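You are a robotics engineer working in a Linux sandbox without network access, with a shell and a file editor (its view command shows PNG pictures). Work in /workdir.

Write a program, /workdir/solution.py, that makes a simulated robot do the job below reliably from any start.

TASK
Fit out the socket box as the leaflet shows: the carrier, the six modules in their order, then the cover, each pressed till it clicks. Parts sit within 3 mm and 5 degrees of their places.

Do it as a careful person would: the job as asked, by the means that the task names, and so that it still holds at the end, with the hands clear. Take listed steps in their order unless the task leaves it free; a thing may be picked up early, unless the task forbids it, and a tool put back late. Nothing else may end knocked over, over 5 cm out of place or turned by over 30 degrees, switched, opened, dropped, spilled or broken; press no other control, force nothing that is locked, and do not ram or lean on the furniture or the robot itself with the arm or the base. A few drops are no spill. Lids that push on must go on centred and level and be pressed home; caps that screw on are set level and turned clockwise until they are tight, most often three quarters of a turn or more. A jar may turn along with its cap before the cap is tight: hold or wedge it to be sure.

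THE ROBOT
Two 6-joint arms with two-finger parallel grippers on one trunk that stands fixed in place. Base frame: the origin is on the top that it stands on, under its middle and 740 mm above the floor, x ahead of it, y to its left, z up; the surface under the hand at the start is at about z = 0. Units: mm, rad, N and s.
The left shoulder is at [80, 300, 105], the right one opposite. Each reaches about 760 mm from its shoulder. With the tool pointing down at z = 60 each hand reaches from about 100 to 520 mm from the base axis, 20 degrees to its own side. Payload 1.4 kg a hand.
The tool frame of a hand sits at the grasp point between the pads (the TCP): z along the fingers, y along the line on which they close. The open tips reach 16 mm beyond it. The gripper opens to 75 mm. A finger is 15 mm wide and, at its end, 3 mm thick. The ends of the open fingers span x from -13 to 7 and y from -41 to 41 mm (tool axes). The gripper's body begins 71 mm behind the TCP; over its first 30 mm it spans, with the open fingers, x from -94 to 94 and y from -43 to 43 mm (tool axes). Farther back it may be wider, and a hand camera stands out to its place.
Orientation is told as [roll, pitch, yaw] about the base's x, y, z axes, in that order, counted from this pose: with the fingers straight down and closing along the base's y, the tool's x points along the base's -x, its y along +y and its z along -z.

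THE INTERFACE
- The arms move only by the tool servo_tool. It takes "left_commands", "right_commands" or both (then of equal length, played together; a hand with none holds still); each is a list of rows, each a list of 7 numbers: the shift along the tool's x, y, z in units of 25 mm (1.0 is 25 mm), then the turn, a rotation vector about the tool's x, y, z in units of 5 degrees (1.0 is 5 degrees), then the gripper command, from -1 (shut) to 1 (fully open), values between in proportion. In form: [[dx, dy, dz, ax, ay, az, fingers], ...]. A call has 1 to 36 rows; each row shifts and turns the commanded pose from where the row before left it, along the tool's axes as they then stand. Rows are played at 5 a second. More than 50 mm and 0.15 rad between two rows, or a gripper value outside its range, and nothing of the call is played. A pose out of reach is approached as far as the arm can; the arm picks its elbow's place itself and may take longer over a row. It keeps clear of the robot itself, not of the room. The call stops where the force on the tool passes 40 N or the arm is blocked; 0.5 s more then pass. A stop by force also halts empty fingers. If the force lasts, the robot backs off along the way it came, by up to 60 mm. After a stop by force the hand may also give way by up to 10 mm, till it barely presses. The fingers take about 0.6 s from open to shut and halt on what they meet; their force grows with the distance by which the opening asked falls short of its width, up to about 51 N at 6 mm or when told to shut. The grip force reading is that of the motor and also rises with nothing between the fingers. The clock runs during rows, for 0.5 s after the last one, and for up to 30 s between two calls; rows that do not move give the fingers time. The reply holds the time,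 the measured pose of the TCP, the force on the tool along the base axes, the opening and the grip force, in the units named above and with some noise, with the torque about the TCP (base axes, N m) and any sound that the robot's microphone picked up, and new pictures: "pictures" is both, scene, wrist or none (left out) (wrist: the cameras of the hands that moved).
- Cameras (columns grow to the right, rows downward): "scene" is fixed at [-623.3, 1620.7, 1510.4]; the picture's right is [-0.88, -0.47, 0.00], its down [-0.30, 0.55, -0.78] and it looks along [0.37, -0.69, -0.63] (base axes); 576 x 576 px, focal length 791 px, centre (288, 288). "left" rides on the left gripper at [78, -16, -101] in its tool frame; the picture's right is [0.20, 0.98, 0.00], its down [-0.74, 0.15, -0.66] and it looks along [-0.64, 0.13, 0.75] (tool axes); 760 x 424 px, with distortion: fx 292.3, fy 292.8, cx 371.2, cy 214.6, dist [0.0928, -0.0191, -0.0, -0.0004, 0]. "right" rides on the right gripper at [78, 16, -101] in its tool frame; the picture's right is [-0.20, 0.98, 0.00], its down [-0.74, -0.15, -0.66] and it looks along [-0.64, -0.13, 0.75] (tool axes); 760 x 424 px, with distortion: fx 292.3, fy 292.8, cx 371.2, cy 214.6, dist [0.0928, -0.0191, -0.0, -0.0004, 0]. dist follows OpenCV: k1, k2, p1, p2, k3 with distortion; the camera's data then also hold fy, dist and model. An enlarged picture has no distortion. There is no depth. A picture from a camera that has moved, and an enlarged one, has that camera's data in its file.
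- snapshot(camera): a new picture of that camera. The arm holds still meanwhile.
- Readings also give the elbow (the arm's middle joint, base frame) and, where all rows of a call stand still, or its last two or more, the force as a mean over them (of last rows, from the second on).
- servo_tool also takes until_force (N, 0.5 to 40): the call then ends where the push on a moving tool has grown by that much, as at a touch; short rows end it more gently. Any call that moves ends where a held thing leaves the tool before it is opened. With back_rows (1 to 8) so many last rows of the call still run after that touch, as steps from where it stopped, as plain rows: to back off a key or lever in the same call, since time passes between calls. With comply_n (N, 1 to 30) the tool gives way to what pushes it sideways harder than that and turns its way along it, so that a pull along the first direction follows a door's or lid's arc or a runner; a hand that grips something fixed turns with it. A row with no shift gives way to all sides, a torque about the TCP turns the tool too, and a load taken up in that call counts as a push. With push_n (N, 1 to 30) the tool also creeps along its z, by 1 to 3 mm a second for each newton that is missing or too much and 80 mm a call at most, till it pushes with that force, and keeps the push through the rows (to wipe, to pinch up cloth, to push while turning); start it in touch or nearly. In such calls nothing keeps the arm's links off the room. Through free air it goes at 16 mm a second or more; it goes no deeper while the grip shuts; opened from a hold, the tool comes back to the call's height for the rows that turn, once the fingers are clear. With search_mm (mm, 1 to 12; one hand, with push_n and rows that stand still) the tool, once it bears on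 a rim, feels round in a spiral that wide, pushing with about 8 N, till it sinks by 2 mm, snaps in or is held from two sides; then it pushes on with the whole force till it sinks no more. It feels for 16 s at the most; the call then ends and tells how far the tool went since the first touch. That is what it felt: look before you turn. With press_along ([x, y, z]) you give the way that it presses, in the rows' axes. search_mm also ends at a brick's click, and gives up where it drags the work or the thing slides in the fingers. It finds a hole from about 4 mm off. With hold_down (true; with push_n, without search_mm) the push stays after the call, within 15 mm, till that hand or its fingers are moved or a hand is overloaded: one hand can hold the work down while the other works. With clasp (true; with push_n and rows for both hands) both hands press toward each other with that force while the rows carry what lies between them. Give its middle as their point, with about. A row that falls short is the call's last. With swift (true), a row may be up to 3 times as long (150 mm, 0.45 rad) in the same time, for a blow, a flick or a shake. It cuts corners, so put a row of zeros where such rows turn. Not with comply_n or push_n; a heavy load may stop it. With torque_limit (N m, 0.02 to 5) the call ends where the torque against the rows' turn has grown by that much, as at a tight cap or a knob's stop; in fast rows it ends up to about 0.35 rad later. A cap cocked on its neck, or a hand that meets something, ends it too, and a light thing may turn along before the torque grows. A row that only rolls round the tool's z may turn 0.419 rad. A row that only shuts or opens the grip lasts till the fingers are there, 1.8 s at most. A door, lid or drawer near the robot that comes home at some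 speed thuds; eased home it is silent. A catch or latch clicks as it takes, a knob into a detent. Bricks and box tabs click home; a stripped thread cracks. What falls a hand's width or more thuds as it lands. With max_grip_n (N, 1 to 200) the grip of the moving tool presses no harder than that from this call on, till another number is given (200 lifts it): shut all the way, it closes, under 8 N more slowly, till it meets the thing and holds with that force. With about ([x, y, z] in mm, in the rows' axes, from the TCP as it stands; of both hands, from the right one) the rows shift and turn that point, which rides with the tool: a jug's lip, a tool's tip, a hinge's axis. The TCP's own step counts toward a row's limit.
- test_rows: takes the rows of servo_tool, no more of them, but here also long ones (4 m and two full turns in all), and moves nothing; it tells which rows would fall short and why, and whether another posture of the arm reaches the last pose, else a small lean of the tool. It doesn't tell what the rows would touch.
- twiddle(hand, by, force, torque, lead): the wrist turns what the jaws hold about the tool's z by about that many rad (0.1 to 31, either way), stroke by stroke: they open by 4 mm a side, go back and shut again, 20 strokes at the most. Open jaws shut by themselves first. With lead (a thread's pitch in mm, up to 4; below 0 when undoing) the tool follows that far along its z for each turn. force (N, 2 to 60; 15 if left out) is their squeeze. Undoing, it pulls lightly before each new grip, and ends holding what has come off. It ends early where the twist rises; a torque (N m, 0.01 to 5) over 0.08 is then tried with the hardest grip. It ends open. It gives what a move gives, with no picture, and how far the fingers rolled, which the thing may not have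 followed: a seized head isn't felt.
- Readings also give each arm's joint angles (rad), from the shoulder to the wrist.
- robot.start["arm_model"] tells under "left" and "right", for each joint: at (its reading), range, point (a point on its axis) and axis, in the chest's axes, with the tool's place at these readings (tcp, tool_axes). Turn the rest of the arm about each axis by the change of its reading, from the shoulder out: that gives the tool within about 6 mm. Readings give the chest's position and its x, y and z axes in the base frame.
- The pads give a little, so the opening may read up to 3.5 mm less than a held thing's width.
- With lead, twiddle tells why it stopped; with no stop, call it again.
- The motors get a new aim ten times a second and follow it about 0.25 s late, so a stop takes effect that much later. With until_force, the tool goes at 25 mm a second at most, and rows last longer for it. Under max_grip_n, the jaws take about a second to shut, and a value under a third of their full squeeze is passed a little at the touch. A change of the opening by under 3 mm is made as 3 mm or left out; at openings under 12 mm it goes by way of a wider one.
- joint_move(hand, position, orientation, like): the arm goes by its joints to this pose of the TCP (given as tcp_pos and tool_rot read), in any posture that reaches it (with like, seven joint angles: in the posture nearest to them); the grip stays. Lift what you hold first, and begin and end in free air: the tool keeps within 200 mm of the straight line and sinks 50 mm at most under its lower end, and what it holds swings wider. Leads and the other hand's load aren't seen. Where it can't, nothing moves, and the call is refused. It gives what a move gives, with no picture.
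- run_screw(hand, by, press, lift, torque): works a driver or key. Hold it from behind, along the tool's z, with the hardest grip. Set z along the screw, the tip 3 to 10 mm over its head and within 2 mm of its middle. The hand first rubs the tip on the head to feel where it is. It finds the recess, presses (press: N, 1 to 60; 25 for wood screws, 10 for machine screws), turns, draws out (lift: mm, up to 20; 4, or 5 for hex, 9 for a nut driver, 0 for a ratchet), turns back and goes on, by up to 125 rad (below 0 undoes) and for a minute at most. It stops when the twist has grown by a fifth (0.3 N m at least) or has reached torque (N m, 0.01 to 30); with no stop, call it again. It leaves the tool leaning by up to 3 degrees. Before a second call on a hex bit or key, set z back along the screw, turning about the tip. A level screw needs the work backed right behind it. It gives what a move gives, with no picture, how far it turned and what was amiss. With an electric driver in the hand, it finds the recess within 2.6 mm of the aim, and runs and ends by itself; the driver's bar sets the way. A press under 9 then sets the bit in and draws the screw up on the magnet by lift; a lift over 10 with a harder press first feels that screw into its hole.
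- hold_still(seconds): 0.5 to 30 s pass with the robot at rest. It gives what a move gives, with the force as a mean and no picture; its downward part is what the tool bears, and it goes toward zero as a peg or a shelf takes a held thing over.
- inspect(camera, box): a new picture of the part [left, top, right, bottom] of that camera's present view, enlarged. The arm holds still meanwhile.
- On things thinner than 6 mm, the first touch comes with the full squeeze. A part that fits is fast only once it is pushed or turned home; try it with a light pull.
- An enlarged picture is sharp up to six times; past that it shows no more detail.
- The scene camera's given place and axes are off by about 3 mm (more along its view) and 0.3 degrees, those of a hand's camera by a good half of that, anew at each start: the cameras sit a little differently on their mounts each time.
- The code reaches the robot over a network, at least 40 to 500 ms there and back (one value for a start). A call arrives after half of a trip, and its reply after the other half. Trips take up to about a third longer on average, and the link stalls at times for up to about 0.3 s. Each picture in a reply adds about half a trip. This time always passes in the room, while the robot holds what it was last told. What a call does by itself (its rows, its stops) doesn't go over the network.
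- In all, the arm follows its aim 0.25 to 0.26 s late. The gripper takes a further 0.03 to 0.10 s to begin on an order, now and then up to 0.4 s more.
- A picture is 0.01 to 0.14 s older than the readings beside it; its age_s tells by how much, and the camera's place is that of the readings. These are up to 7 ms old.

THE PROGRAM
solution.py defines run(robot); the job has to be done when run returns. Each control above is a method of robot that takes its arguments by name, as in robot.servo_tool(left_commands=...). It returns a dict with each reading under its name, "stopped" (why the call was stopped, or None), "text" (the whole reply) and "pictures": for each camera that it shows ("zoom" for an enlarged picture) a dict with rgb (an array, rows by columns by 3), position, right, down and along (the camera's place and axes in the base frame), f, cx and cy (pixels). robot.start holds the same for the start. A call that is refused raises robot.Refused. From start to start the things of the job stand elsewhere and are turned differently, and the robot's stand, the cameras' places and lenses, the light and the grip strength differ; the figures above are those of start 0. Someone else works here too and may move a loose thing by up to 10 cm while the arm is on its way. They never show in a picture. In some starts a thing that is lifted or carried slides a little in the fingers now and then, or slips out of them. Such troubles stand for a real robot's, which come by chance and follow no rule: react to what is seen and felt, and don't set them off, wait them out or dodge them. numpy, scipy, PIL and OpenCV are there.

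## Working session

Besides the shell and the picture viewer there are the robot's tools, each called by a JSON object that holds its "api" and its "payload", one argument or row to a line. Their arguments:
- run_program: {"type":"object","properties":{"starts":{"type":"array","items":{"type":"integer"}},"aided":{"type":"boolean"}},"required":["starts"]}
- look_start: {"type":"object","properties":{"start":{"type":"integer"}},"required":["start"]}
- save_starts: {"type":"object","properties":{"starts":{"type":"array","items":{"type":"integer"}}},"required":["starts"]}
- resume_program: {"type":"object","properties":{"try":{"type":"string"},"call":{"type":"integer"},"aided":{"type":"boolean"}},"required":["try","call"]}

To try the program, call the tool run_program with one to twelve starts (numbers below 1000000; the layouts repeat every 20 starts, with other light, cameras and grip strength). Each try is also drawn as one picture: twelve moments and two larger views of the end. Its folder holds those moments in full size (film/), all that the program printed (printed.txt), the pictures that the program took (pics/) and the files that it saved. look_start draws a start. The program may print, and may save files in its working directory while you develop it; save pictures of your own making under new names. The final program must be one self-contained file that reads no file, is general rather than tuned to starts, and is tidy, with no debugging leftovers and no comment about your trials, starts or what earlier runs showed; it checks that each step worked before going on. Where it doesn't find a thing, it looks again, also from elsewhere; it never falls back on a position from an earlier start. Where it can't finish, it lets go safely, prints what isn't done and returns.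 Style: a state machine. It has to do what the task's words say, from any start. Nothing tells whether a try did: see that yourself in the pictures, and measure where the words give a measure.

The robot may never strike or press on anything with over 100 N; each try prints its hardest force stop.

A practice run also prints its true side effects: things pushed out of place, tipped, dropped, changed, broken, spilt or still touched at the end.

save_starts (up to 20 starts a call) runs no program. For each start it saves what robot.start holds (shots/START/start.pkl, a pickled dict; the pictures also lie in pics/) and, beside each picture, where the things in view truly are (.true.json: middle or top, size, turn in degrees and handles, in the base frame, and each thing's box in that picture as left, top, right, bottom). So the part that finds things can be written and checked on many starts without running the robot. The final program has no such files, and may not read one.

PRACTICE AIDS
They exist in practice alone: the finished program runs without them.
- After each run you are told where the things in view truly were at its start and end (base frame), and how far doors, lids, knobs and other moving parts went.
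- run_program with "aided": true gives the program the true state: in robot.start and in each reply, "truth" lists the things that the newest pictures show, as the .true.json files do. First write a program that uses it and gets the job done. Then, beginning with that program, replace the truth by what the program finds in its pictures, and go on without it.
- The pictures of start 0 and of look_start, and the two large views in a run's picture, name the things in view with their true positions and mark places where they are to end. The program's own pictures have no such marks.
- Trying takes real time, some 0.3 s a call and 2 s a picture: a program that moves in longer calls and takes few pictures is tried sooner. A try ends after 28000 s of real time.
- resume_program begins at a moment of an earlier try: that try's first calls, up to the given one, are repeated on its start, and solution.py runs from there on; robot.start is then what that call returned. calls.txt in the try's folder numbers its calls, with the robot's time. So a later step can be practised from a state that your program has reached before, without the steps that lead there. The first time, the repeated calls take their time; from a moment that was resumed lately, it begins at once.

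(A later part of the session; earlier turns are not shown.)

```bash
cd /workdir && cat src/p5*.py src/p6*.py src/p7*.py
```

```text
# ---------------------------------------------------------------- driving an arm

class Interrupted(Exception):
    """A step did not go as planned; the message says how."""


class Arm(Chain):
    """Moves one arm by its joints, making up for their friction, and takes its pictures."""

    FRICTION = np.array([0.006, 0.014, 0.016, 0.013, 0.012, 0.010])
    STIFFNESS = np.array([80.0, 80, 80, 40, 10, 10])

    def __init__(self, robot, side):
        super().__init__(side)
        self.robot = robot
        self.read(robot.start)
        self.home = self.aim = self.q
        self.in_step = False
        self.lens = View.of(robot.start['pictures'][side])
        self.given_mount = inverse(self.forward(self.q)) @ self.lens.camera
        self.lens.block([carry(self.forward(self.q), hull) for hull in (*finger_hulls(0), body_hull())], 3)
        self.tint = self.lens.wood
        self.opening = FULL_OPEN
        self.lag = np.array([self.FRICTION, -self.FRICTION]) + (0, 0, -0.003, 0, 0, 0)
        self.held = self.held_width = self.grasp = None
        self.clicked = False

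    def call(self, control, **arguments):
        """Calls a control of the robot, and listens for the click of a part."""
        reply = getattr(self.robot, control)(**arguments)
        self.clicked = self.clicked or any(sound in reply['text'] for sound in ('snap', 'click'))
        return reply

    def read(self, reply):
        rotation = Rotation.from_euler('xyz', reply[self.side + '_tool_rot']).as_matrix() @ DOWN
        self.q = self.backward(pose(rotation, reply[self.side + '_tcp_pos']))
        self.width = reply[self.side + '_gripper_width']
        self.reply = reply

    @property
    def tool(self):
        return self.tool_at(self.q)

    @property
    def mount(self):
        return nudged(np.eye(4), self.calibration[9:15]) @ self.given_mount

    @property
    def load(self):
        """Balls round what the hand holds, in tool axes."""
        if self.held is None:
            return None
        balls = self.held.balls()
        return np.c_[carry(inverse(self.grasp), balls[:, :3]), balls[:, 3]]

    def outlook(self, heading, reach, height, lean):
        """Joint angles for a hand that leans outward; the heading counts toward the other arm."""
        return self.joints_for(flat_pose(*self.base, -self.sign * heading) @ pose(turns(1, -lean) @ DOWN, (reach, 0, height)))

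    @property
    def parked(self):
        return self.outlook(-65 * DEG, 190, 190, 14 * DEG)

    # ------------------------------------------------------------ motion

    def get_in_step(self):
        """Tells the arm afresh where to be, so that the commanded pose is known. Needs free air."""
        aim = np.clip(self.q + self.lag.mean(0), JOINT_LOW + 0.02, JOINT_HIGH - 0.02)
        goal = self.forward(aim)
        try:
            self.read(self.call('joint_move', hand=self.side, position=goal[:3, 3].tolist(),
                                orientation=Rotation.from_matrix(goal[:3, :3] @ DOWN).as_euler('xyz').tolist()))
        except self.robot.Refused:
            return
        self.aim, self.in_step = aim, not self.reply['stopped']

    def strides(self, path):
        """How long the steps of a path are, with turns counted like the shifts that a row allows."""
        steps = step_between(self.forward(path[:-1]), self.forward(path[1:]))
        return np.maximum.reduce([length(steps[:, :3]), length(steps[:, 3:]) * 330, np.abs(np.diff(path, axis=0)).max(1) * 250])

    def play(self, aims, **options):
        """Commands these joint angles, one a row."""
        aims = np.vstack([self.aim, np.clip(aims, JOINT_LOW - 0.02, JOINT_HIGH + 0.02)])
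        pieces = [1 if stride < 48 else int(stride / 25) + 1 for stride in self.strides(aims)]
        aims = np.vstack([np.linspace(a, b, n + 1)[1:] for a, b, n in zip(aims, aims[1:], pieces)])
        for first in range(0, len(aims), 36):
            poses = self.forward(np.vstack([self.aim, aims[first:first + 36]]))
            rows = step_between(poses[:-1], poses[1:]) / np.repeat([25, 5 * DEG], 3)
            rows = np.c_[rows, np.full(len(rows), 2 * self.opening / FULL_OPEN - 1)]
            try:
                self.read(self.call('servo_tool', **{self.side + '_commands': rows.tolist()}, **options))
            except self.robot.Refused as refusal:
                self.aim, self.in_step = self.q, False
                raise Interrupted(str(refusal))
            self.aim = aims[first:first + 36][-1]
            if self.reply['stopped']:
                self.aim, self.in_step = self.q, False
                raise Interrupted(self.reply['stopped'])

    def lead(self, way):
        """How far the command must lie ahead of the joints to move them that way."""
        return self.lag.mean(0) + np.clip(way / (0.6 * self.FRICTION), -1, 1) * (self.lag[0] - self.lag[1]) / 2

    def follow(self, corners, stride):
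        """Goes through these joint angles, easing in and out."""
        corners = [self.q, *corners]
        path = np.vstack([self.q] + [self.between(a, b, 6)[1:] for a, b in zip(corners, corners[1:])])
        run = np.r_[0, np.cumsum(self.strides(path) + 1e-9)]
        count = int(run[-1] / stride) + 4
        speeds = np.minimum(np.minimum(np.arange(1, count + 1), np.arange(count, 0, -1)) / 3, 1)
        path = np.array([np.interp(np.cumsum(speeds) / speeds.sum() * run[-1], run, joint) for joint in path.T]).T
        aims = path + self.lead(np.diff(np.vstack([self.q, path]), axis=0) / speeds[:, None] * min(speeds.sum(), 6))
        self.play(np.vstack([aims, aims[-1]]))

    def go(self, corners):
        """Goes through these joint angles in free air, and learns from where the joints come to rest."""
        way = corners[-1] - [self.q, *corners][-2]
        self.follow(corners, 34)
        if np.abs(self.q - corners[-1]).max() > 0.06:
            self.aim, self.in_step = self.q, False
            raise Interrupted('the arm fell short')
        for joint in np.nonzero(np.abs(way) > 3 * self.FRICTION)[0]:
            side = int(way[joint] < 0)
            self.lag[side, joint] += 0.25 * (self.aim[joint] - self.q[joint] - self.lag[side, joint])

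    def line(self, goal, stride=10.0):
        """Moves the tool straight to a pose, or as far toward it as it reaches."""
        start = self.tool
        way = step_between(start, goal)
        count = int(length(way[:3]) / 8 + length(way[3:]) / 0.1) + 1
        corners = self.joints_for(np.array([nudged(start, way * k / count) for k in range(1, count + 1)]))
        corners = corners[np.cumprod(self.slack(corners) > min(self.slack(self.q), 0) - 0.015) > 0]
        if len(corners):
            self.follow(corners, stride)

    def settle(self, goal, point, reach, tolerance):
        """Edges the joints on till a point of the tool, and what lies within reach of it, is where it should be."""
        weights = np.array([1, 1, 0.5, 0.5 * reach, 0.5 * reach, reach])
        for _ in range(12):
            tool = self.tool
            miss = weights * np.r_[carry(goal, point) - carry(tool, point), turn_of(goal[:3, :3] @ tool[:3, :3].T)]
            if length(miss) < tolerance:
                return True
            jacobian = weights[:, None] * self.jacobian(self.q, point)
            way = np.linalg.solve(jacobian.T @ jacobian + 15 ** 2 * np.eye(6), jacobian.T @ miss)
            way[np.abs(way) * length(jacobian.T) < 0.3 * tolerance] = 0
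            taut = self.q + self.lag.mean(0) + 0.55 * np.sign(way) * self.FRICTION
            start = np.where(way > 0, np.maximum(self.aim, taut), np.where(way < 0, np.minimum(self.aim, taut), self.aim))
            aim = start + np.sign(way) * np.clip(0.8 * np.abs(way), 0.0015, 0.02)
            aim = np.clip(aim, self.q + self.lag[1] - 0.025, self.q + self.lag[0] + 0.025)
            self.play([start, aim])
        return False

    def push(self, force, point, rest):
        """Bears down with about that force at a point of the tool, from these joint angles."""
        torques = self.jacobian(rest, point)[2] * -force / 1000
        aim = rest + self.lead(torques / self.STIFFNESS / 3) + torques / self.STIFFNESS
        self.play(np.linspace(self.aim, aim, 4)[1:])

    def relax(self):
        """Takes the strain off the joints."""
        self.play(np.linspace(self.aim, self.q + self.lag.mean(0), 4)[1:])

    def set_fingers(self, opening):
        if opening != self.opening:
            self.opening = float(np.clip(opening, 0, FULL_OPEN))
            self.play([self.aim] * 2)

    # ------------------------------------------------------------ pictures

    def view_of(self, picture):
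        view = View.of(picture)
        self.q = self.backward(view.camera @ inverse(self.given_mount))
        view.arm, view.joints, view.camera = self, self.q, self.tool @ self.mount
        view.block([carry(self.tool, body_hull())], 2)
        view.behind_fingers = view.blocked.copy()
        view.block([carry(self.tool, hull) for hull in finger_hulls(self.width)], 2.5)
        view.balance(self.tint)
        return view

    def look(self):
        """A picture of all that the hand's camera sees."""
        return self.view_of(self.call('snapshot', camera=self.side)['pictures'][self.side])

    def look_at(self, points):
        """An enlarged picture that takes in these points as far as it can."""
        box = frame_round(self.lens.project(carry(inverse(self.tool @ self.mount), points)), self.lens.size)
        return self.view_of(self.call('inspect', camera=self.side, box=box)['pictures']['zoom'])


def frame_round(pixels, size):
    """A box of the picture's own proportions, inside it, round the pixels that it shows."""
    low, high = np.clip(pixels.min(0), 0, size), np.clip(pixels.max(0), 0, size)
    half = size / 2 * np.clip(((high - low) / size).max(), 1 / 6, 1)
    middle = np.clip((low + high) / 2, half, size - half)
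    return [int(v) for v in np.r_[middle - half, middle + half].round()]


# ---------------------------------------------------------------- what stands on the table

class Room:
    """Where the things are, as far as seen."""

    STANDS = [(shift(5, 0, 300), np.array([62.0, 62, 300])),
              *((shift(60, side * 300, 5), np.array([40.0, 104, 10])) for side in (1, -1))]

    def __init__(self, arms):
        self.arms, self.parts = arms, parts_in_order()
        self.box_shape, self.leaflet_shape = box_shape(), leaflet_shape()
        self.box, self.box_height, self.box_lost = None, 0, False
        self.leaflet, self.boards = None, []

    @property
    def loose(self):
        """The parts that are known to lie about."""
        held = [arm.held for arm in self.arms]
        return [part for part in self.parts if part.pose is not None and not part.fitted and part not in held]

    @property
    def next_part(self):
        return next((part for part in self.parts if not part.fitted), None)

    def assembly(self):
        """The shape of the box with what has been fitted to it."""
        shape = Shape()
        shape.add(self.box_shape, np.zeros(3))
        shape.spots = self.box_shape.spots
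        for part in self.parts:
            if part.fitted:
                shape.add(part.shape, part.seat[:3, 3])
        return shape.finish(3)

    def box_blocks(self):
        blocks = [(shift(z=PLATE_TOP / 2), (140, 60, PLATE_TOP / 2)), (shift(z=RIM / 2), (105, 30, RIM / 2)),
                  (shift(-117, 0, 38), (13, 12, 12))]
        blocks += [part.block(part.seat) for part in self.parts if part.fitted]
        return [(self.box @ placed, np.array(half, float)) for placed, half in blocks]

    def standing_blocks(self, without=()):
        """All that rises above the table and the boards."""
        if self.leaflet is None:
            return self.STANDS + [(shift(300, 0, 0), np.array([400.0, 900, 85])), (shift(630, 0, 150), np.array([130.0, 500, 150]))]
        leaflet = [(self.leaflet @ SHEET @ shift(0, 150, -20), np.array([220.0, 163, 27])),
                   (self.leaflet @ shift(0, 40, 80), np.array([212.0, 65, 80]))]
        return self.STANDS + self.box_blocks() + leaflet + [part.block(part.pose) for part in self.loose if part not in without]

    def obstacles(self, arm, without=(), floor=0, planning=False):
        """What that arm can run into, leaving out the parts named."""
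        blocks = self.standing_blocks(without) + [(placed @ shift(*shape.centre), shape.half) for placed, shape in self.boards]
        other = self.arms[arm is self.arms[0]]
        shoulder, elbow, pitch, wrist, _, tool = other.frames(other.parked if planning else other.q)
        hand = carry(tool, other.hand_balls(FULL_OPEN)[:, :3])
        for points in (np.array([other.base, shoulder, elbow]), np.array([elbow, pitch, wrist]), hand):
            low, high = points.min(0) - 55, points.max(0) + 55
            blocks.append((shift(*(low + high) / 2), (high - low) / 2))
        return Obstacles(blocks, floor)

    def level(self, points):
        """The height of the flat top under each point; not a number near an edge or off the known table."""
        flats = [(placed, shape.half[:2], BOARD_TOP) for placed, shape in self.boards] + [(self.leaflet, (210, 96), np.nan)]
        known = [carry(placed, CORNERS * (*half, 0)) for placed, half, _ in flats]
        known += [carry(placed, CORNERS * half) for placed, half in self.STANDS + self.box_blocks()]
        sides = ConvexHull(np.vstack(known)[:, :2]).equations
        height = np.where((points[..., :2] @ sides[:, :2].T + sides[:, 2]).max(-1) < -10, 0.0, np.nan)
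        for placed, half, top in flats:
            beyond = (np.abs(carry(inverse(placed), points)[..., :2]) - half).max(-1)
            height = np.where(beyond < -12, top, np.where(beyond < 12, np.nan, height))
        return height

    def update_views(self, views):
        """Gives the hand cameras' views their poses by the newest calibration."""
        for view in views:
            if view.arm:
                view.camera = view.arm.tool_at(view.joints) @ view.arm.mount

    def block_fixed(self, views, box):
        hulls = [carry(placed, CORNERS * half) for placed, half in self.STANDS + (self.box_blocks() if box else [])]
        hulls.append(carry(self.leaflet @ SHEET, (0, 152.5, 0) + CORNERS * (210, 152.5, 1)))
        for view in views:
            view.block(hulls, 3)

    def block_nearer(self, view, part):
        """Blocks what stands between the camera and a part."""
        eye, hulls = view.camera[:3, 3], []
        for other in self.loose:
            if other is not part and length(other.middle - eye) < length(part.middle - eye):
                hulls += other.shape.hulls(other.pose)
        view.block(hulls, 0.5)

    def find_boards(self, views):
        """Finds the boards on which the frames and the modules were laid out."""
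        top_map, self.boards = TopMap(views, BOARD_TOP), []
        for shape, frames in ((board_shape(125, 110), True), (board_shape(110, 100), False)):
            middles = [part.middle for part in self.loose if part.frame == frames]
            zone, found = top_map.within(np.mean(middles or [self.box[:3, 3]], axis=0), 110), []
            for placed in top_map.places(shape, BOARD_TOP, np.arange(0, 180, 2) * DEG, 8, zone):
                fits = [seek_near(view, shape, placed, 10, 0, (10, 10, 2, 0.01, 0.01, 0.04))
                        for view in best_views(views, shape, placed, 4)]
                if fits:
                    placed = fused(fits)
                    merits = [Fit(fit.view, shape, placed, (2, 2, 1, 0.005, 0.005, 0.005), (2, 1)).edges for fit in fits]
                    found.append((np.mean(merits), flat_pose(*placed[:2, 3], 0, yaw_of(placed))))
            if found:
                self.boards.append((max(found, key=lambda entry: entry[0])[1], shape))


# ---------------------------------------------------------------- choosing grasps and places

HOVER, FINGER_ROOM = 45.0, 11.0
PAD = np.array([1.0, 0, 11])


def hover_over(tools, height=HOVER):
    """The tool poses raised, in the plane between the fingers."""
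    closing = tools[..., :3, 1]
    return pose(position=height * unit(EZ - closing * closing[..., 2:])) @ tools


class Grasps:
    """The ways to hold a part: tool poses in its axes, widths, drawbacks, and which can seat it."""

    def __init__(self, part):
        rows, half = [], part.shape.half
        if part.frame:
            tips = 8.5 if part.paint == 'dark' else 7
            for yaw, lean, along in product((0, 180), range(-30, 31, 10), (0, -25, 25, -50, 50)):
                rows.append((yaw, lean, along, tips + self.overhang(lean), 2 * half[1], (along / 25) ** 2 + (lean / 20) ** 2, 1))
        for yaw, lean in () if part.frame else product((0, 180, 90, 270), range(-170, 181, 10)):
            width = 2 * half[1 if yaw % 180 == 0 else 0]
            if abs(lean) <= 30:
                rows.append((yaw, lean, 0, CAP_FOOT + 3 + self.overhang(lean), width, (lean / 25) ** 2, yaw % 180 == 0))
            elif abs(lean) <= 120:
                rows.append((yaw, lean, 2.5 * np.sign(lean), 32, width, 0.5, 0))
            else:
                rows.append((yaw, lean, 0, 10, width - 3, 1, 0))
        yaw, lean, aside, height, self.widths, self.drawbacks, seats = np.array(rows, float).T
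        self.poses = pose(turns(2, yaw * DEG)) @ pose(turns(1, lean * DEG) @ DOWN, np.c_[aside, 0 * aside, height]) @ shift(*-PAD)
        self.seats = seats > 0

    @staticmethod
    def overhang(lean):
        """How far a fingertip reaches below the middle of its pad."""
        return 5 * np.cos(lean * DEG) + 6 * abs(np.sin(lean * DEG))


class Plan:
    """What it costs to get a part to its seat, from each grasp and from each free place on the table."""

    SETTING_DOWN, ASKEW = 5.0, 2.0

    def __init__(self, room, part):
        self.room, self.part, self.grasps = room, part, Grasps(part)
        self.seating = np.array([self.seat_costs(arm, self.grasps.poses, self.grasps.widths) for arm in room.arms])
        self.seating[:, ~self.grasps.seats] = np.inf
        self.onward, self.places, self.from_place = self.seating, None, None
        if part in room.loose and self.choices().min() > self.SETTING_DOWN:
            self.add_places()

    def strain(self, arm, tools, widths, hover=HOVER, without=()):
        """How risky it is to come down to each of these tool poses; infinite where it can't be done."""
        costs = np.full(len(tools), np.inf)
        index = np.nonzero((tools[:, 2, 2] < -0.45) & (length(tools[:, :3, 3] - arm.base) < 700))[0]
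        index = index[arm.slack(arm.backward(tools[index])) > -0.1]
        low, high = arm.joints_for(tools[index]), arm.joints_for(hover_over(tools[index], hover))
        slack = np.minimum(arm.slack(low), arm.slack(high))
        obstacles = self.room.obstacles(arm, (self.part, *without), planning=True)
        for width in np.unique(widths[index]):
            own = (slack > 0.03) & (widths[index] == width)
            if own.any():
                gap = np.min([arm.clearance(q[own], obstacles, min(width + FINGER_ROOM, FULL_OPEN), wary=2.5)
                              for q in (low, (low + high) / 2)], axis=0)
                costs[index[own]] = np.where(gap > 0.7, (0.1 / slack[own]) ** 2 + (3 / np.maximum(gap, 0.7)) ** 2, np.inf)
        return costs + 1 + tools[:, 2, 2]

    def seat_costs(self, arm, grasps, widths):
        return self.strain(arm, shift(z=5) @ self.room.box @ self.part.seat @ grasps, widths, self.part.entry - 5)

    def hold_costs(self, places, without=()):
        """The cost of each grasp by each arm at each of these poses of the part."""
        tools, widths = (places[:, None] @ self.grasps.poses).reshape(-1, 4, 4), np.tile(self.grasps.widths, len(places))
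        return np.array([self.strain(arm, tools, widths, without=without).reshape(len(places), -1) for arm in self.room.arms])

    def picks(self, without=()):
        """The cost of taking the part from where it lies, by arm and grasp."""
        return self.hold_costs(self.part.pose[None], without)[:, 0] + self.grasps.drawbacks

    def choices(self, without=()):
        return self.picks(without) + self.onward

    def free_places(self):
        """Poses in which the part could rest on a flat top, clear of other things."""
        part, shape, places = self.part, self.part.shape, []
        standing = Obstacles(self.room.standing_blocks((part,)), -1000)
        spots, chosen = np.array(list(product(range(140, 520, 10), range(-560, 680, 10), [20.0]))), []
        spots = spots[np.ptp(self.room.level(spots[:, None] + CORNERS * 18), axis=1) == 0]
        room = np.minimum(standing.gaps(spots[:, None])[:, 0], 80)
        while room.max() > 40:
            chosen.append(spots[room.argmax()] * (1, 1, 0))
            room[length(spots[:, :2] - chosen[-1][:2]) < 48] = 0
        spots = np.reshape(chosen, (-1, 3))
        rests = [(np.eye(3), np.pi)] + ([] if part.frame or part.socket else [(turns(1, 85 * DEG), 2 * np.pi)])
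        for rotation in np.vstack([turns(2, np.arange(12) * span / 12) @ rest for rest, span in rests]):
            corners = (shape.corners - shape.centre) @ rotation.T
            levels = self.room.level(spots[:, None] + corners * (1 if part.frame else 0.7))
            flat = np.ptp(levels, axis=1) == 0
            placed = pose(rotation, spots[flat] + (levels[flat, :1] - corners[:, 2].min()) * EZ - rotation @ shape.centre)
            places.append(placed[standing.gaps(carry(placed, part.balls()[:, :3])).min(1) > 28])
        return np.vstack(places)

    def add_places(self):
        """Also weighs the ways that set the part down once or twice."""
        self.places = self.free_places()
        if not len(self.places):
            return
        holds = self.hold_costs(self.places)
        puts = holds
        if not self.part.frame:
            by_lean = holds.reshape(*holds.shape[:2], 4, -1)
            askew = np.minimum(np.roll(by_lean, 1, -1), np.roll(by_lean, -1, -1)).reshape(holds.shape)
            puts = np.minimum(holds, askew + self.ASKEW)
        for _ in range(2):
            self.from_place = (holds + self.grasps.drawbacks + self.onward[:, None]).min((0, 2))
            self.onward = np.minimum(self.seating, (puts + self.from_place[:, None]).min(1) + self.SETTING_DOWN)

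    def best_place(self, arm):
        """Where to set down what that arm holds: the cost, and the part's pose when it is let go."""
        if self.places is None:
            self.add_places()
        tilts = (0,) if self.part.frame else (0, 5, -5, 10, -10)
        options = []
        for tilt, twin in product(tilts if len(self.places) else (), (np.eye(4), HALF_TURN)):
            turned = self.places @ twin
            axis = arm.grasp[:3, 1]
            poses = shift(z=abs(tilt) * 0.15) @ turned @ nudged(np.eye(4), np.r_[0, 0, 0, axis * tilt * DEG], self.part.shape.centre)
            costs = self.strain(arm, poses @ arm.grasp, np.full(len(poses), arm.width)) + self.ASKEW * (tilt / 10) ** 2
            costs += np.minimum(self.from_place, 1000)
            options.append((costs.min() + self.SETTING_DOWN, poses[costs.argmin()]))
        return min(options, key=lambda option: option[0], default=(np.inf, None))
```

```bash
cd /workdir && cat src/p8*.py src/p9*.py
```

```text
# ---------------------------------------------------------------- the job

class Job:
    """The state machine. Each state does one step, checks it and returns the next state."""

    def __init__(self, robot):
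        self.robot, self.rng = robot, np.random.default_rng(0)
        self.arms = [Arm(robot, 'left'), Arm(robot, 'right')]
        self.room = Room(self.arms)
        self.arm = self.part = self.plan = self.choice = self.place = None
        self.surveyed, self.taps = False, 0

    # ------------------------------------------------------------ getting about

    def travel(self, arm, goal):
        """Takes the arm to these joint angles by a clear way, with the other arm out of the way."""
        self.park(self.arms[arm is self.arms[0]])
        self.move(arm, goal)

    def move(self, arm, goal):
        if arm.slack(goal) < -0.01:
            raise Interrupted('a pose is out of reach')
        if not arm.in_step:
            arm.get_in_step()
        corners = arm.route(arm.q, goal, self.room.obstacles(arm, floor=85 if self.room.box_lost else 45), max(arm.width, arm.opening), arm.load, self.rng)
        if corners is None:
            raise Interrupted('no clear way')
        arm.go(corners)

    def park(self, arm):
        if np.abs(arm.parked - arm.q).max() > 0.15:
            self.move(arm, arm.parked)
            arm.in_step = False

    def sweep(self, arm):
        """Pictures of all that lies within the arm's reach."""
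        views = []
        if arm.held is None:
            arm.set_fingers(0)
        for reach, height, lean, headings in ((190, 200, 14, (-55, -15, 25, 60)), (290, 215, 22, (50, 17, -17, -50))):
            for heading in headings:
                self.travel(arm, arm.outlook(heading * DEG, reach, height, lean * DEG))
                views.append(self.without_load(arm.look()))
        return views

    @staticmethod
    def without_load(view):
        arm = view.arm
        if arm.held:
            view.block(arm.held.shape.hulls(arm.tool @ inverse(arm.grasp)), 1.5)
        return view

    def viewpoints(self, arm, shape, placed, count, nearest, farthest):
        """Joint angles from which the camera sees much of a shape, as unlike each other as may be."""
        rng, n, middle = self.rng, 3000, carry(placed, shape.centre)
        rotations = (turns(0, rng.uniform(-0.6, 0.6, n)) @ turns(1, rng.uniform(-0.6, 0.6, n))
                     @ turns(2, rng.uniform(-np.pi, np.pi, n)) @ DOWN)
        rays = unit(arm.lens.rays(np.c_[rng.uniform(200, 560, n), rng.uniform(70, 170, n)])) @ arm.mount[:3, :3].T
        offsets = rays * rng.uniform(nearest, farthest, (n, 1)) + arm.mount[:3, 3]
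        joints = arm.joints_for(pose(rotations, middle - (rotations @ offsets[..., None])[..., 0]))
        joints, chosen = joints[arm.slack(joints) > 0.12], []
        if len(joints):
            cameras = arm.tool_at(joints) @ arm.mount
            sights = cameras[:, :3, 3] - middle
            shown = arm.lens.shows(arm.lens.project(carry(inverse(cameras) @ placed, shape.points[::8]))).mean(1)
            merit = shown - length(sights) / 900 + np.minimum(unit(sights)[:, 2], 0.8)
            merit[arm.clearance(joints, self.room.obstacles(arm, floor=60, planning=True), FULL_OPEN) < 25] = -9
            traits = joints if count > 3 else 2 * unit(sights)
            for _ in range(count):
                novelty = np.min([length(traits - traits[k]) for k in chosen], axis=0) if chosen else 0
                best = np.argmax(merit + 0.35 * np.minimum(novelty, 1.2))
                if merit[best] > -9:
                    chosen.append(best)
                    merit[best] = -9
        return sorted(joints[chosen], key=lambda q: q[5])

    # ------------------------------------------------------------ looking

    def scene_view(self, middle, half):
        wide = View.of(self.robot.start['pictures']['scene'])
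        box = frame_round(wide.pixels(middle + CORNERS * half), wide.size)
        return View.of(self.robot.inspect(camera='scene', box=box)['pictures']['zoom'])

    def locate_box(self, views):
        """Finds the box anywhere in the views."""
        shape, best = self.room.assembly(), None
        for view in best_views(views, shape, shift(270, 50), 9):
            best = best_of([best, find_box(view, shape)])
            if best.edges > 0.6 and best.seen > 0.6:
                break
        if best is None or best.edges < 0.45:
            raise Interrupted('the box is not in sight')
        self.room.box = right_way_round(views, shape, flat_pose(*best.pose[:2, 3], 0, yaw_of(best.pose)))

    def calibrate(self, views):
        """Calibrates the arms on the box, from the views given and from more that are taken for it."""
        room, shape = self.room, self.room.box_shape
        calibration = Calibration(self.arms, room.box)

        def sight(view):
            known = sum(sighting[0] is view.arm for sighting in calibration.sightings) > 1
            room.update_views([view])
            fit = seek_near(view, shape, room.box, 25 if known else 70, (3 if known else 7) * DEG, (30, 30, 15, 0.06, 0.06, 0.1))
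            good = fit.edges > 0.6 and fit.seen > 0.4
            self.note('sight', good, fit)
            if good:
                calibration.add(fit)
                calibration.solve()
                room.box = calibration.box
            return good

        for arm in self.arms:
            for view in best_views([view for view in views if view.arm is arm], shape, room.box, 4):
                sight(view)
        for arm in self.arms:
            failures = 0
            for goal in self.viewpoints(arm, shape, room.box, 8, 200, 420):
                self.travel(arm, goal)
                failures += not sight(arm.look_at(carry(room.box, shape.corners)))
                if failures > 2:
                    raise Interrupted('the box is not where it was')
        room.update_views(views)
        room.box_height = room.box[2, 3]

    def study(self, part, guess):
        """Looks closely at a place from two sides; notes the part's pose if it lies there."""
        shape, views = part.shape, []
        middle = carry(guess, shape.centre)
        for arm in sorted(self.arms, key=lambda arm: length(arm.base - middle)):
            for goal in [] if views or arm.held else self.viewpoints(arm, shape, guess, 2, 190, 400):
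                self.travel(arm, goal)
                views.append(arm.look_at(middle + (carry(guess, shape.corners) - middle) * (1.2 if part.frame else 1.7)))
        merit, placed = recognise(views, part, guess) if views else (0, None)
        self.note('study', part, merit, placed, views, guess)
        if merit > 0.42:
            part.pose = placed
        return merit > 0.42

    def note(self, *what):
        pass

    def find_parts(self, views):
        """Finds each loose part that is no longer where it was seen, on the table or else on the box."""
        room = self.room
        for part in room.loose:
            fits = [track(view, part.shape, part.pose, 8, 0, (3, 3, 2, 0.02, 0.02, 0.05))
                    for view in best_views(views, part.shape, part.pose, 3)]
            if max((fit.score for fit in fits), default=0) < 0.45 and not self.study(part, part.pose):
                part.pose = None
        unblocked = [view.blocked for view in views]
        for on_box in (False, True):
            for view, blocked in zip(views, unblocked):
                view.blocked = blocked.copy()
                view.block([hull for part in room.loose for hull in part.shape.hulls(part.pose)], 1)
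            room.block_fixed(views, not on_box)
            missing = [part for part in room.parts if part.pose is None and not part.fitted]
            for part in sorted(missing, key=lambda part: (not part.frame, part.paint in ('white', 'dark'), part.paint == 'dark')):
                taken = [other.middle for other in room.loose if not other.frame]
                height = RIM + part.entry / 2 + 8 * part.frame * (part.paint == 'white') if on_box else 23
                if any(self.study(part, guess) for guess in islice(candidates(views, part, height, taken), 3 if on_box else 5)):
                    for view in views:
                        view.block(part.shape.hulls(part.pose), 1)

    def watch(self, arm, part):
        """Fits a loose part anew from where the hand is."""
        view = arm.look_at(part.middle + (carry(part.pose, part.shape.corners) - part.middle) * (1.1 if part.frame else 1.5))
        self.room.block_nearer(view, part)
        view.screens = [(self.room.assembly(), self.room.box)]
        fit = track(view, part.shape, part.pose, 12, (3 if part.frame else 10) * DEG, (8, 8, 3, 0.05, 0.05, 0.15))
        merit, placed = fit.merit, fit.pose
        if merit < 0.5 and not part.frame:
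            merit, placed = max((merit, placed), recognise([view], part, part.pose), key=lambda entry: entry[0])
        self.note('watch', part, merit, placed, [view], part.pose)
        if merit < 0.42 or fit.seen < 0.15:
            part.pose = None
            raise Interrupted(f'the {part.name} is not where it was')
        part.pose = part.twin_near(placed, part.pose)

    def check_hold(self, arm):
        """Checks that the part is still in the fingers, and sees how it sits there."""
        part = arm.held
        if arm.width < arm.held_width - 6:
            raise Interrupted(f'the {part.name} is not in the fingers')
        view = arm.look_at(carry(arm.tool @ inverse(arm.grasp), part.shape.corners + CORNERS * 8))
        view.blocked, view.screens, tool = view.behind_fingers, [(self.room.assembly(), self.room.box)], arm.tool
        placed, sigmas = tool @ inverse(arm.grasp), (4, 2, 3, 0.03, 0.15, 0.03)
        fit = Fit(view, part.shape, placed, prior_along(tool, placed, sigmas), (3, 2, 1.3, 0.8, 0.5))
        for step, count in ((2 if part.frame else 6, 3), (3 if part.frame else 8, 11)):
            swings = sorted(np.arange(-count, count + 1) * step * DEG, key=abs)
            guesses = [nudged(tool, np.r_[0, 0, 0, swing * EY], PAD) @ inverse(arm.grasp) for swing in swings]
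            slid = seek(view, part.shape, guesses, 3 * count, sigmas, 3, tool)[0]
            fit = slid if slid.merit > fit.merit + 0.04 else fit
            if fit.merit > 0.5:
                break
        self.note('hold', part, fit.merit, fit.pose, [view], placed)
        if fit.edges > 0.4:
            arm.grasp = inverse(fit.pose) @ tool

    def watch_box(self, arm, along=2.0, covered=None):
        """Fits the box anew from where the hand is; its place along its length is known to within that much."""
        room, shape = self.room, self.room.assembly()
        view = self.without_load(arm.look_at(carry(room.box, shape.corners)))
        if covered:
            view.block(covered.shape.hulls(covered.pose), 2)
        level = flat_pose(*room.box[:2, 3], room.box_height, yaw_of(room.box))
        fit = track(view, shape, level, 8 if along > 1 else 0, 1.5 * DEG, (along, 2, 1, 0.001, 0.001, 0.01), level)
        self.note('box', self.part or room.parts[0], fit.edges, fit.pose, [view], room.box)
        if fit.edges < 0.48 or fit.seen < 0.08:
            room.box_lost = True
            raise Interrupted('the box is not where it was')
        room.box = fit.pose

    # ------------------------------------------------------------ states

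    def survey(self):
        """Looks over the table, finds the box, calibrates the arms on it and finds the rest."""
        room, views = self.room, []
        for arm in self.arms:
            arm.calibration = np.zeros(len(ARM_SPREADS))
            self.park(arm)
        scene = [self.scene_view((270, 50, 30), (140, 210, 0)), self.scene_view((540, 80, 130), (60, 350, 130))]
        table = np.array(list(product(range(120, 400, 10), range(-450, 450, 10), [0.0])))
        for arm in self.arms:
            own = self.sweep(arm)
            arm.tint = np.median(np.vstack([sample(view.image, view.pixels(table))[
                view.shows(view.pixels(table)) & (length(table - view.camera[:3, 3]) < 450)] for view in own]), axis=0)
            for view in own:
                view.balance(arm.tint)
            views += own
        self.locate_box(views + scene[:1])
        self.calibrate(views)
        room.leaflet = find_leaflet(views + scene[1:], room.leaflet_shape)
        if room.leaflet is None:
            raise Interrupted('the leaflet is not in sight')
        self.find_parts(views)
        room.find_boards(views)
        self.note('survey', views)
        self.surveyed = True
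        return self.choose

    def search(self):
        """Looks for the box and the parts again."""
        room = self.room
        views = [view for arm in self.arms for view in self.sweep(arm)]
        shape = room.assembly()
        fits = [track(view, shape, room.box, 8, 0, (3, 3, 2, 0.003, 0.003, 0.01)) for view in best_views(views, shape, room.box, 3)]
        if room.box_lost or max((fit.edges for fit in fits), default=0) < 0.5:
            self.locate_box(views)
            room.box_lost = False
            for arm in self.arms:
                for goal in self.viewpoints(arm, shape, room.box, 1, 200, 420):
                    self.travel(arm, goal)
                    self.watch_box(arm)
        if not any(arm.held for arm in self.arms):
            self.find_parts(views)
            if room.next_part.pose is None:
                raise Interrupted(f'the {room.next_part.name} is not in sight')
        return self.choose

    def choose(self):
        """Picks the next part, or one that is in its way, and the arm and grasp to take it with."""
        room, part = self.room, self.room.next_part
        if part is None:
            return None
        if room.box_lost or part.pose is None:
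            return self.search
        for arm in self.arms:
            if arm.held:
                self.arm, self.part, self.plan = arm, arm.held, Plan(room, arm.held)
                return self.carry
        plan = Plan(room, part)
        cost = plan.choices().min()
        for other in sorted(room.loose, key=lambda other: length(other.middle - part.middle))[1:4]:
            if cost > 15 + plan.choices((other,)).min() + Plan.SETTING_DOWN:
                clearing = Plan(room, other)
                if clearing.choices().min() < min(cost, 60):
                    plan = clearing
                    break
        costs = plan.choices()
        if costs.min() == np.inf:
            raise Interrupted(f'the {part.name} is out of reach')
        side, self.choice = np.unravel_index(costs.argmin(), costs.shape)
        self.arm, self.part, self.plan = self.arms[side], plan.part, plan
        self.note('choice', costs.min())
        return self.pick

    def pick(self):
        """Comes over the part, looks, goes down, grips and lifts."""
        arm, part, grasps = self.arm, self.part, self.plan.grasps
        width = grasps.widths[self.choice]
        self.travel(arm, arm.joints_for(hover_over(part.pose @ grasps.poses[self.choice])))
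        arm.set_fingers(min(width + FINGER_ROOM, FULL_OPEN))
        self.watch(arm, part)
        goal, costs = part.pose @ grasps.poses[self.choice], self.plan.choices()
        if not self.close_by(arm, hover_over(goal), 20) or not costs[self.arms.index(arm), self.choice] < costs.min() + 8:
            return self.choose
        arm.line(hover_over(goal, 30))
        arm.line(hover_over(goal, 18))
        self.watch(arm, part)
        goal = part.pose @ grasps.poses[self.choice]
        if not self.close_by(arm, hover_over(goal, 18), 8):
            arm.line(hover_over(arm.tool, 27))
            return self.choose
        arm.line(hover_over(goal, 13))
        arm.settle(hover_over(goal, 13), PAD, 25, 1.2)
        arm.line(goal, 6)
        arm.settle(goal, PAD, 25, 1.2)
        miss = carry(goal, PAD) - carry(arm.tool, PAD)
        self.note('down', miss)
        if length(miss) > 4:
            raise Interrupted(f'the fingers did not get round the {part.name}')
        arm.set_fingers(0)
        self.note('grip', arm.width, width)
        if not width - 5 < arm.width < width + 2.5:
            raise Interrupted(f'the fingers did not close on the {part.name}')
        arm.held, arm.held_width, arm.grasp = part, arm.width, inverse(part.pose) @ arm.tool
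        arm.line(hover_over(arm.tool))
        self.check_hold(arm)
        return self.carry

    @staticmethod
    def close_by(arm, goal, reach):
        way = step_between(arm.tool, goal)
        return length(way[:3]) < reach and length(way[3:]) < reach * DEG

    def carry(self):
        """Decides between taking the part to its seat and setting it down for a better grasp."""
        arm, part = self.arm, self.part
        twins = np.array([arm.grasp, HALF_TURN @ arm.grasp])
        costs = self.plan.seat_costs(arm, twins, np.full(2, arm.width))
        upright = arm.grasp[2, 2] < -np.cos(38 * DEG) and abs(arm.grasp[1, 1]) > 0.9
        seating = costs.min() if upright and part is self.room.next_part else np.inf
        if seating > Plan.SETTING_DOWN:
            cost, self.place = self.plan.best_place(arm)
            self.note('carry', seating, cost)
            if cost < seating:
                return self.set_down
        if seating == np.inf:
            raise Interrupted(f'there is no place for the {part.name}')
        arm.grasp = twins[costs.argmin()]
        return self.insert

    def set_down(self):
        """Sets the part down, lets go and sees how it stands."""
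        arm, part = self.arm, self.part
        self.travel(arm, arm.joints_for(hover_over(self.place @ arm.grasp)))
        self.check_hold(arm)
        goal = self.place @ arm.grasp
        arm.line(hover_over(goal, 8))
        arm.line(hover_over(goal, -1), 4)
        arm.relax()
        part.pose = arm.tool @ inverse(arm.grasp)
        self.let_go(arm, HOVER)
        self.watch(arm, part)
        return self.choose

    def let_go(self, arm, rise):
        arm.held = None
        arm.set_fingers(min(arm.held_width + FINGER_ROOM + 2, FULL_OPEN))
        arm.line(hover_over(arm.tool, rise))

    def over_seat(self, height):
        return self.room.box @ shift(z=height) @ self.part.seat @ self.arm.grasp

    def insert(self):
        """Steers the part over its place by sight and lowers it in."""
        arm, part, room = self.arm, self.part, self.room
        along = 2
        if part.frame:
            aside = [arm.joints_for(shift(*side * 70 * room.box[:3, 1]) @ self.over_seat(part.entry + 15)) for side in (1, -1)]
            obstacles = room.obstacles(arm, planning=True)
            aside = [q for q in aside if arm.slack(q) > 0.03 and arm.clearance(q[None], obstacles, arm.width, arm.load)[0] > 15]
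            for goal in aside:
                self.travel(arm, goal)
                self.watch_box(arm, along)
                along = 0.4
            along = min(along, 2) / 2
        self.travel(arm, arm.joints_for(self.over_seat(part.entry)))
        for height, tolerance in ((part.entry - 3, 1.5), (part.mouth + 3, 0.8), (part.mouth + 2.5, 0.7)):
            self.watch_box(arm, along)
            self.check_hold(arm)
            goal = self.over_seat(height)
            if length(step_between(arm.tool, goal)[:3]) > 2.5:
                arm.line(goal, 6)
            arm.settle(goal, carry(inverse(arm.grasp), np.zeros(3)), part.shape.half[0], tolerance)
            self.note('over')
        arm.clicked, self.taps = False, 0
        arm.line(self.over_seat(0), 4)
        self.note('lowered', arm.clicked)
        if self.height_over_seat() > 14:
            arm.line(self.over_seat(part.entry))
            raise Interrupted(f'the {part.name} did not go in')
        return self.press

    def height_over_seat(self):
        return step_between(self.room.box @ self.part.seat, self.arm.tool @ inverse(self.arm.grasp))[2]

    def bear_down(self, tool):
        """Presses ever harder from that pose of the tool, till the part clicks."""
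        arm = self.arm
        try:
            for force in (8, 14, 20, 26, 32):
                if not arm.clicked:
                    arm.push(force, PAD, arm.joints_for(tool))
                    self.note('pushed', force, arm.clicked)
            arm.relax()
        except Interrupted as reason:
            print('The press ended early:', reason)

    def press(self):
        """Presses the part home through the grip, and lets go."""
        self.bear_down(self.over_seat(0))
        self.part.pose = self.room.box @ self.part.seat
        self.let_go(self.arm, 35)
        return self.verify

    def verify(self):
        """Sees whether the part sits in its place. If not, it is pressed again or taken up anew."""
        arm, part = self.arm, self.part
        part.fitted = arm.clicked
        if not part.fitted:
            self.watch_box(arm, covered=part)
            self.watch(arm, part)
            miss = step_between(self.room.box @ part.seat, part.pose)
            self.note('verify', miss)
            if length(miss[:2]) < 3.5 and miss[2] < 10 and self.taps < 2:
                return self.tap
            part.fitted = self.taps > 0 and length(miss[:3]) < 1.5 and length(miss[3:]) < 1.5 * DEG
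        arm.line(hover_over(arm.tool, 20))
        return self.choose

    def tap(self):
        """Presses on the part with the fingertips: in a socket's bowl, on the carrier's middle rib, else on the rims."""
        arm, part = self.arm, self.part
        self.taps += 1
        top, opening = ((BOWL_FLOOR, 0) if part.socket else (CAP_TOP, 34) if not part.frame else
                        (CARRIER_TOP, 20) if part.paint == 'dark' else (COVER_TOP, 50))
        rotation = self.over_seat(0)[:3, :3]
        goal = pose(rotation, carry(self.room.box @ part.seat, top * EZ) - rotation @ (1, 0, TIP))
        above = 16 if part.socket else 7
        arm.line(hover_over(goal, above + 8))
        arm.set_fingers(opening)
        arm.line(hover_over(goal, above), 6)
        arm.settle(hover_over(goal, above), PAD, 25, 1.0)
        arm.line(goal, 4)
        self.bear_down(goal)
        arm.line(hover_over(goal, above + 15))
        arm.set_fingers(min(arm.held_width + FINGER_ROOM, FULL_OPEN))
        return self.verify

    def recover(self):
        """Frees the hands after a setback."""
        for arm in self.arms:
            if arm.held and arm.width < arm.held_width - 6:
                arm.held.pose, arm.held = None, None
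            if arm.held is None and arm.opening == 0 and arm.width > 5:
                arm.set_fingers(min(arm.width + FINGER_ROOM, FULL_OPEN))
            if arm.tool[2, 3] < 115:
                arm.line(hover_over(arm.tool, min(45, 125 - arm.tool[2, 3])))
        return self.choose if self.surveyed else self.survey

    def finish(self):
        """Sets down what is still held, takes the hands away and tells what is left to do."""
        for arm in self.arms:
            for step in (self.put_away, self.park):
                try:
                    step(arm)
                except Interrupted as reason:
                    print(f'The {arm.side} arm could not clear away: {reason}.')
        left = [part.name for part in self.room.parts if not part.fitted]
        print('Not fitted: ' + ', '.join(left) + '.' if left else 'All parts are fitted.')

    def put_away(self, arm):
        if arm.held:
            self.arm, self.part = arm, arm.held
            self.place = Plan(self.room, arm.held).best_place(arm)[1]
            if self.place is None:
                raise Interrupted(f'there is no place for the {arm.held.name}')
            self.set_down()


MOST_STEPS, MOST_SETBACKS = 300, 25


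def run(robot):
    job, setbacks = Job(robot), 0
    state = job.survey
    for _ in range(MOST_STEPS):
        try:
            state = state()
        except Interrupted as reason:
            print(f'Setback in {state.__name__}: {reason}.')
            setbacks += 1
            state = job.recover
        if state is None or setbacks > MOST_SETBACKS:
            break
    job.finish()
```

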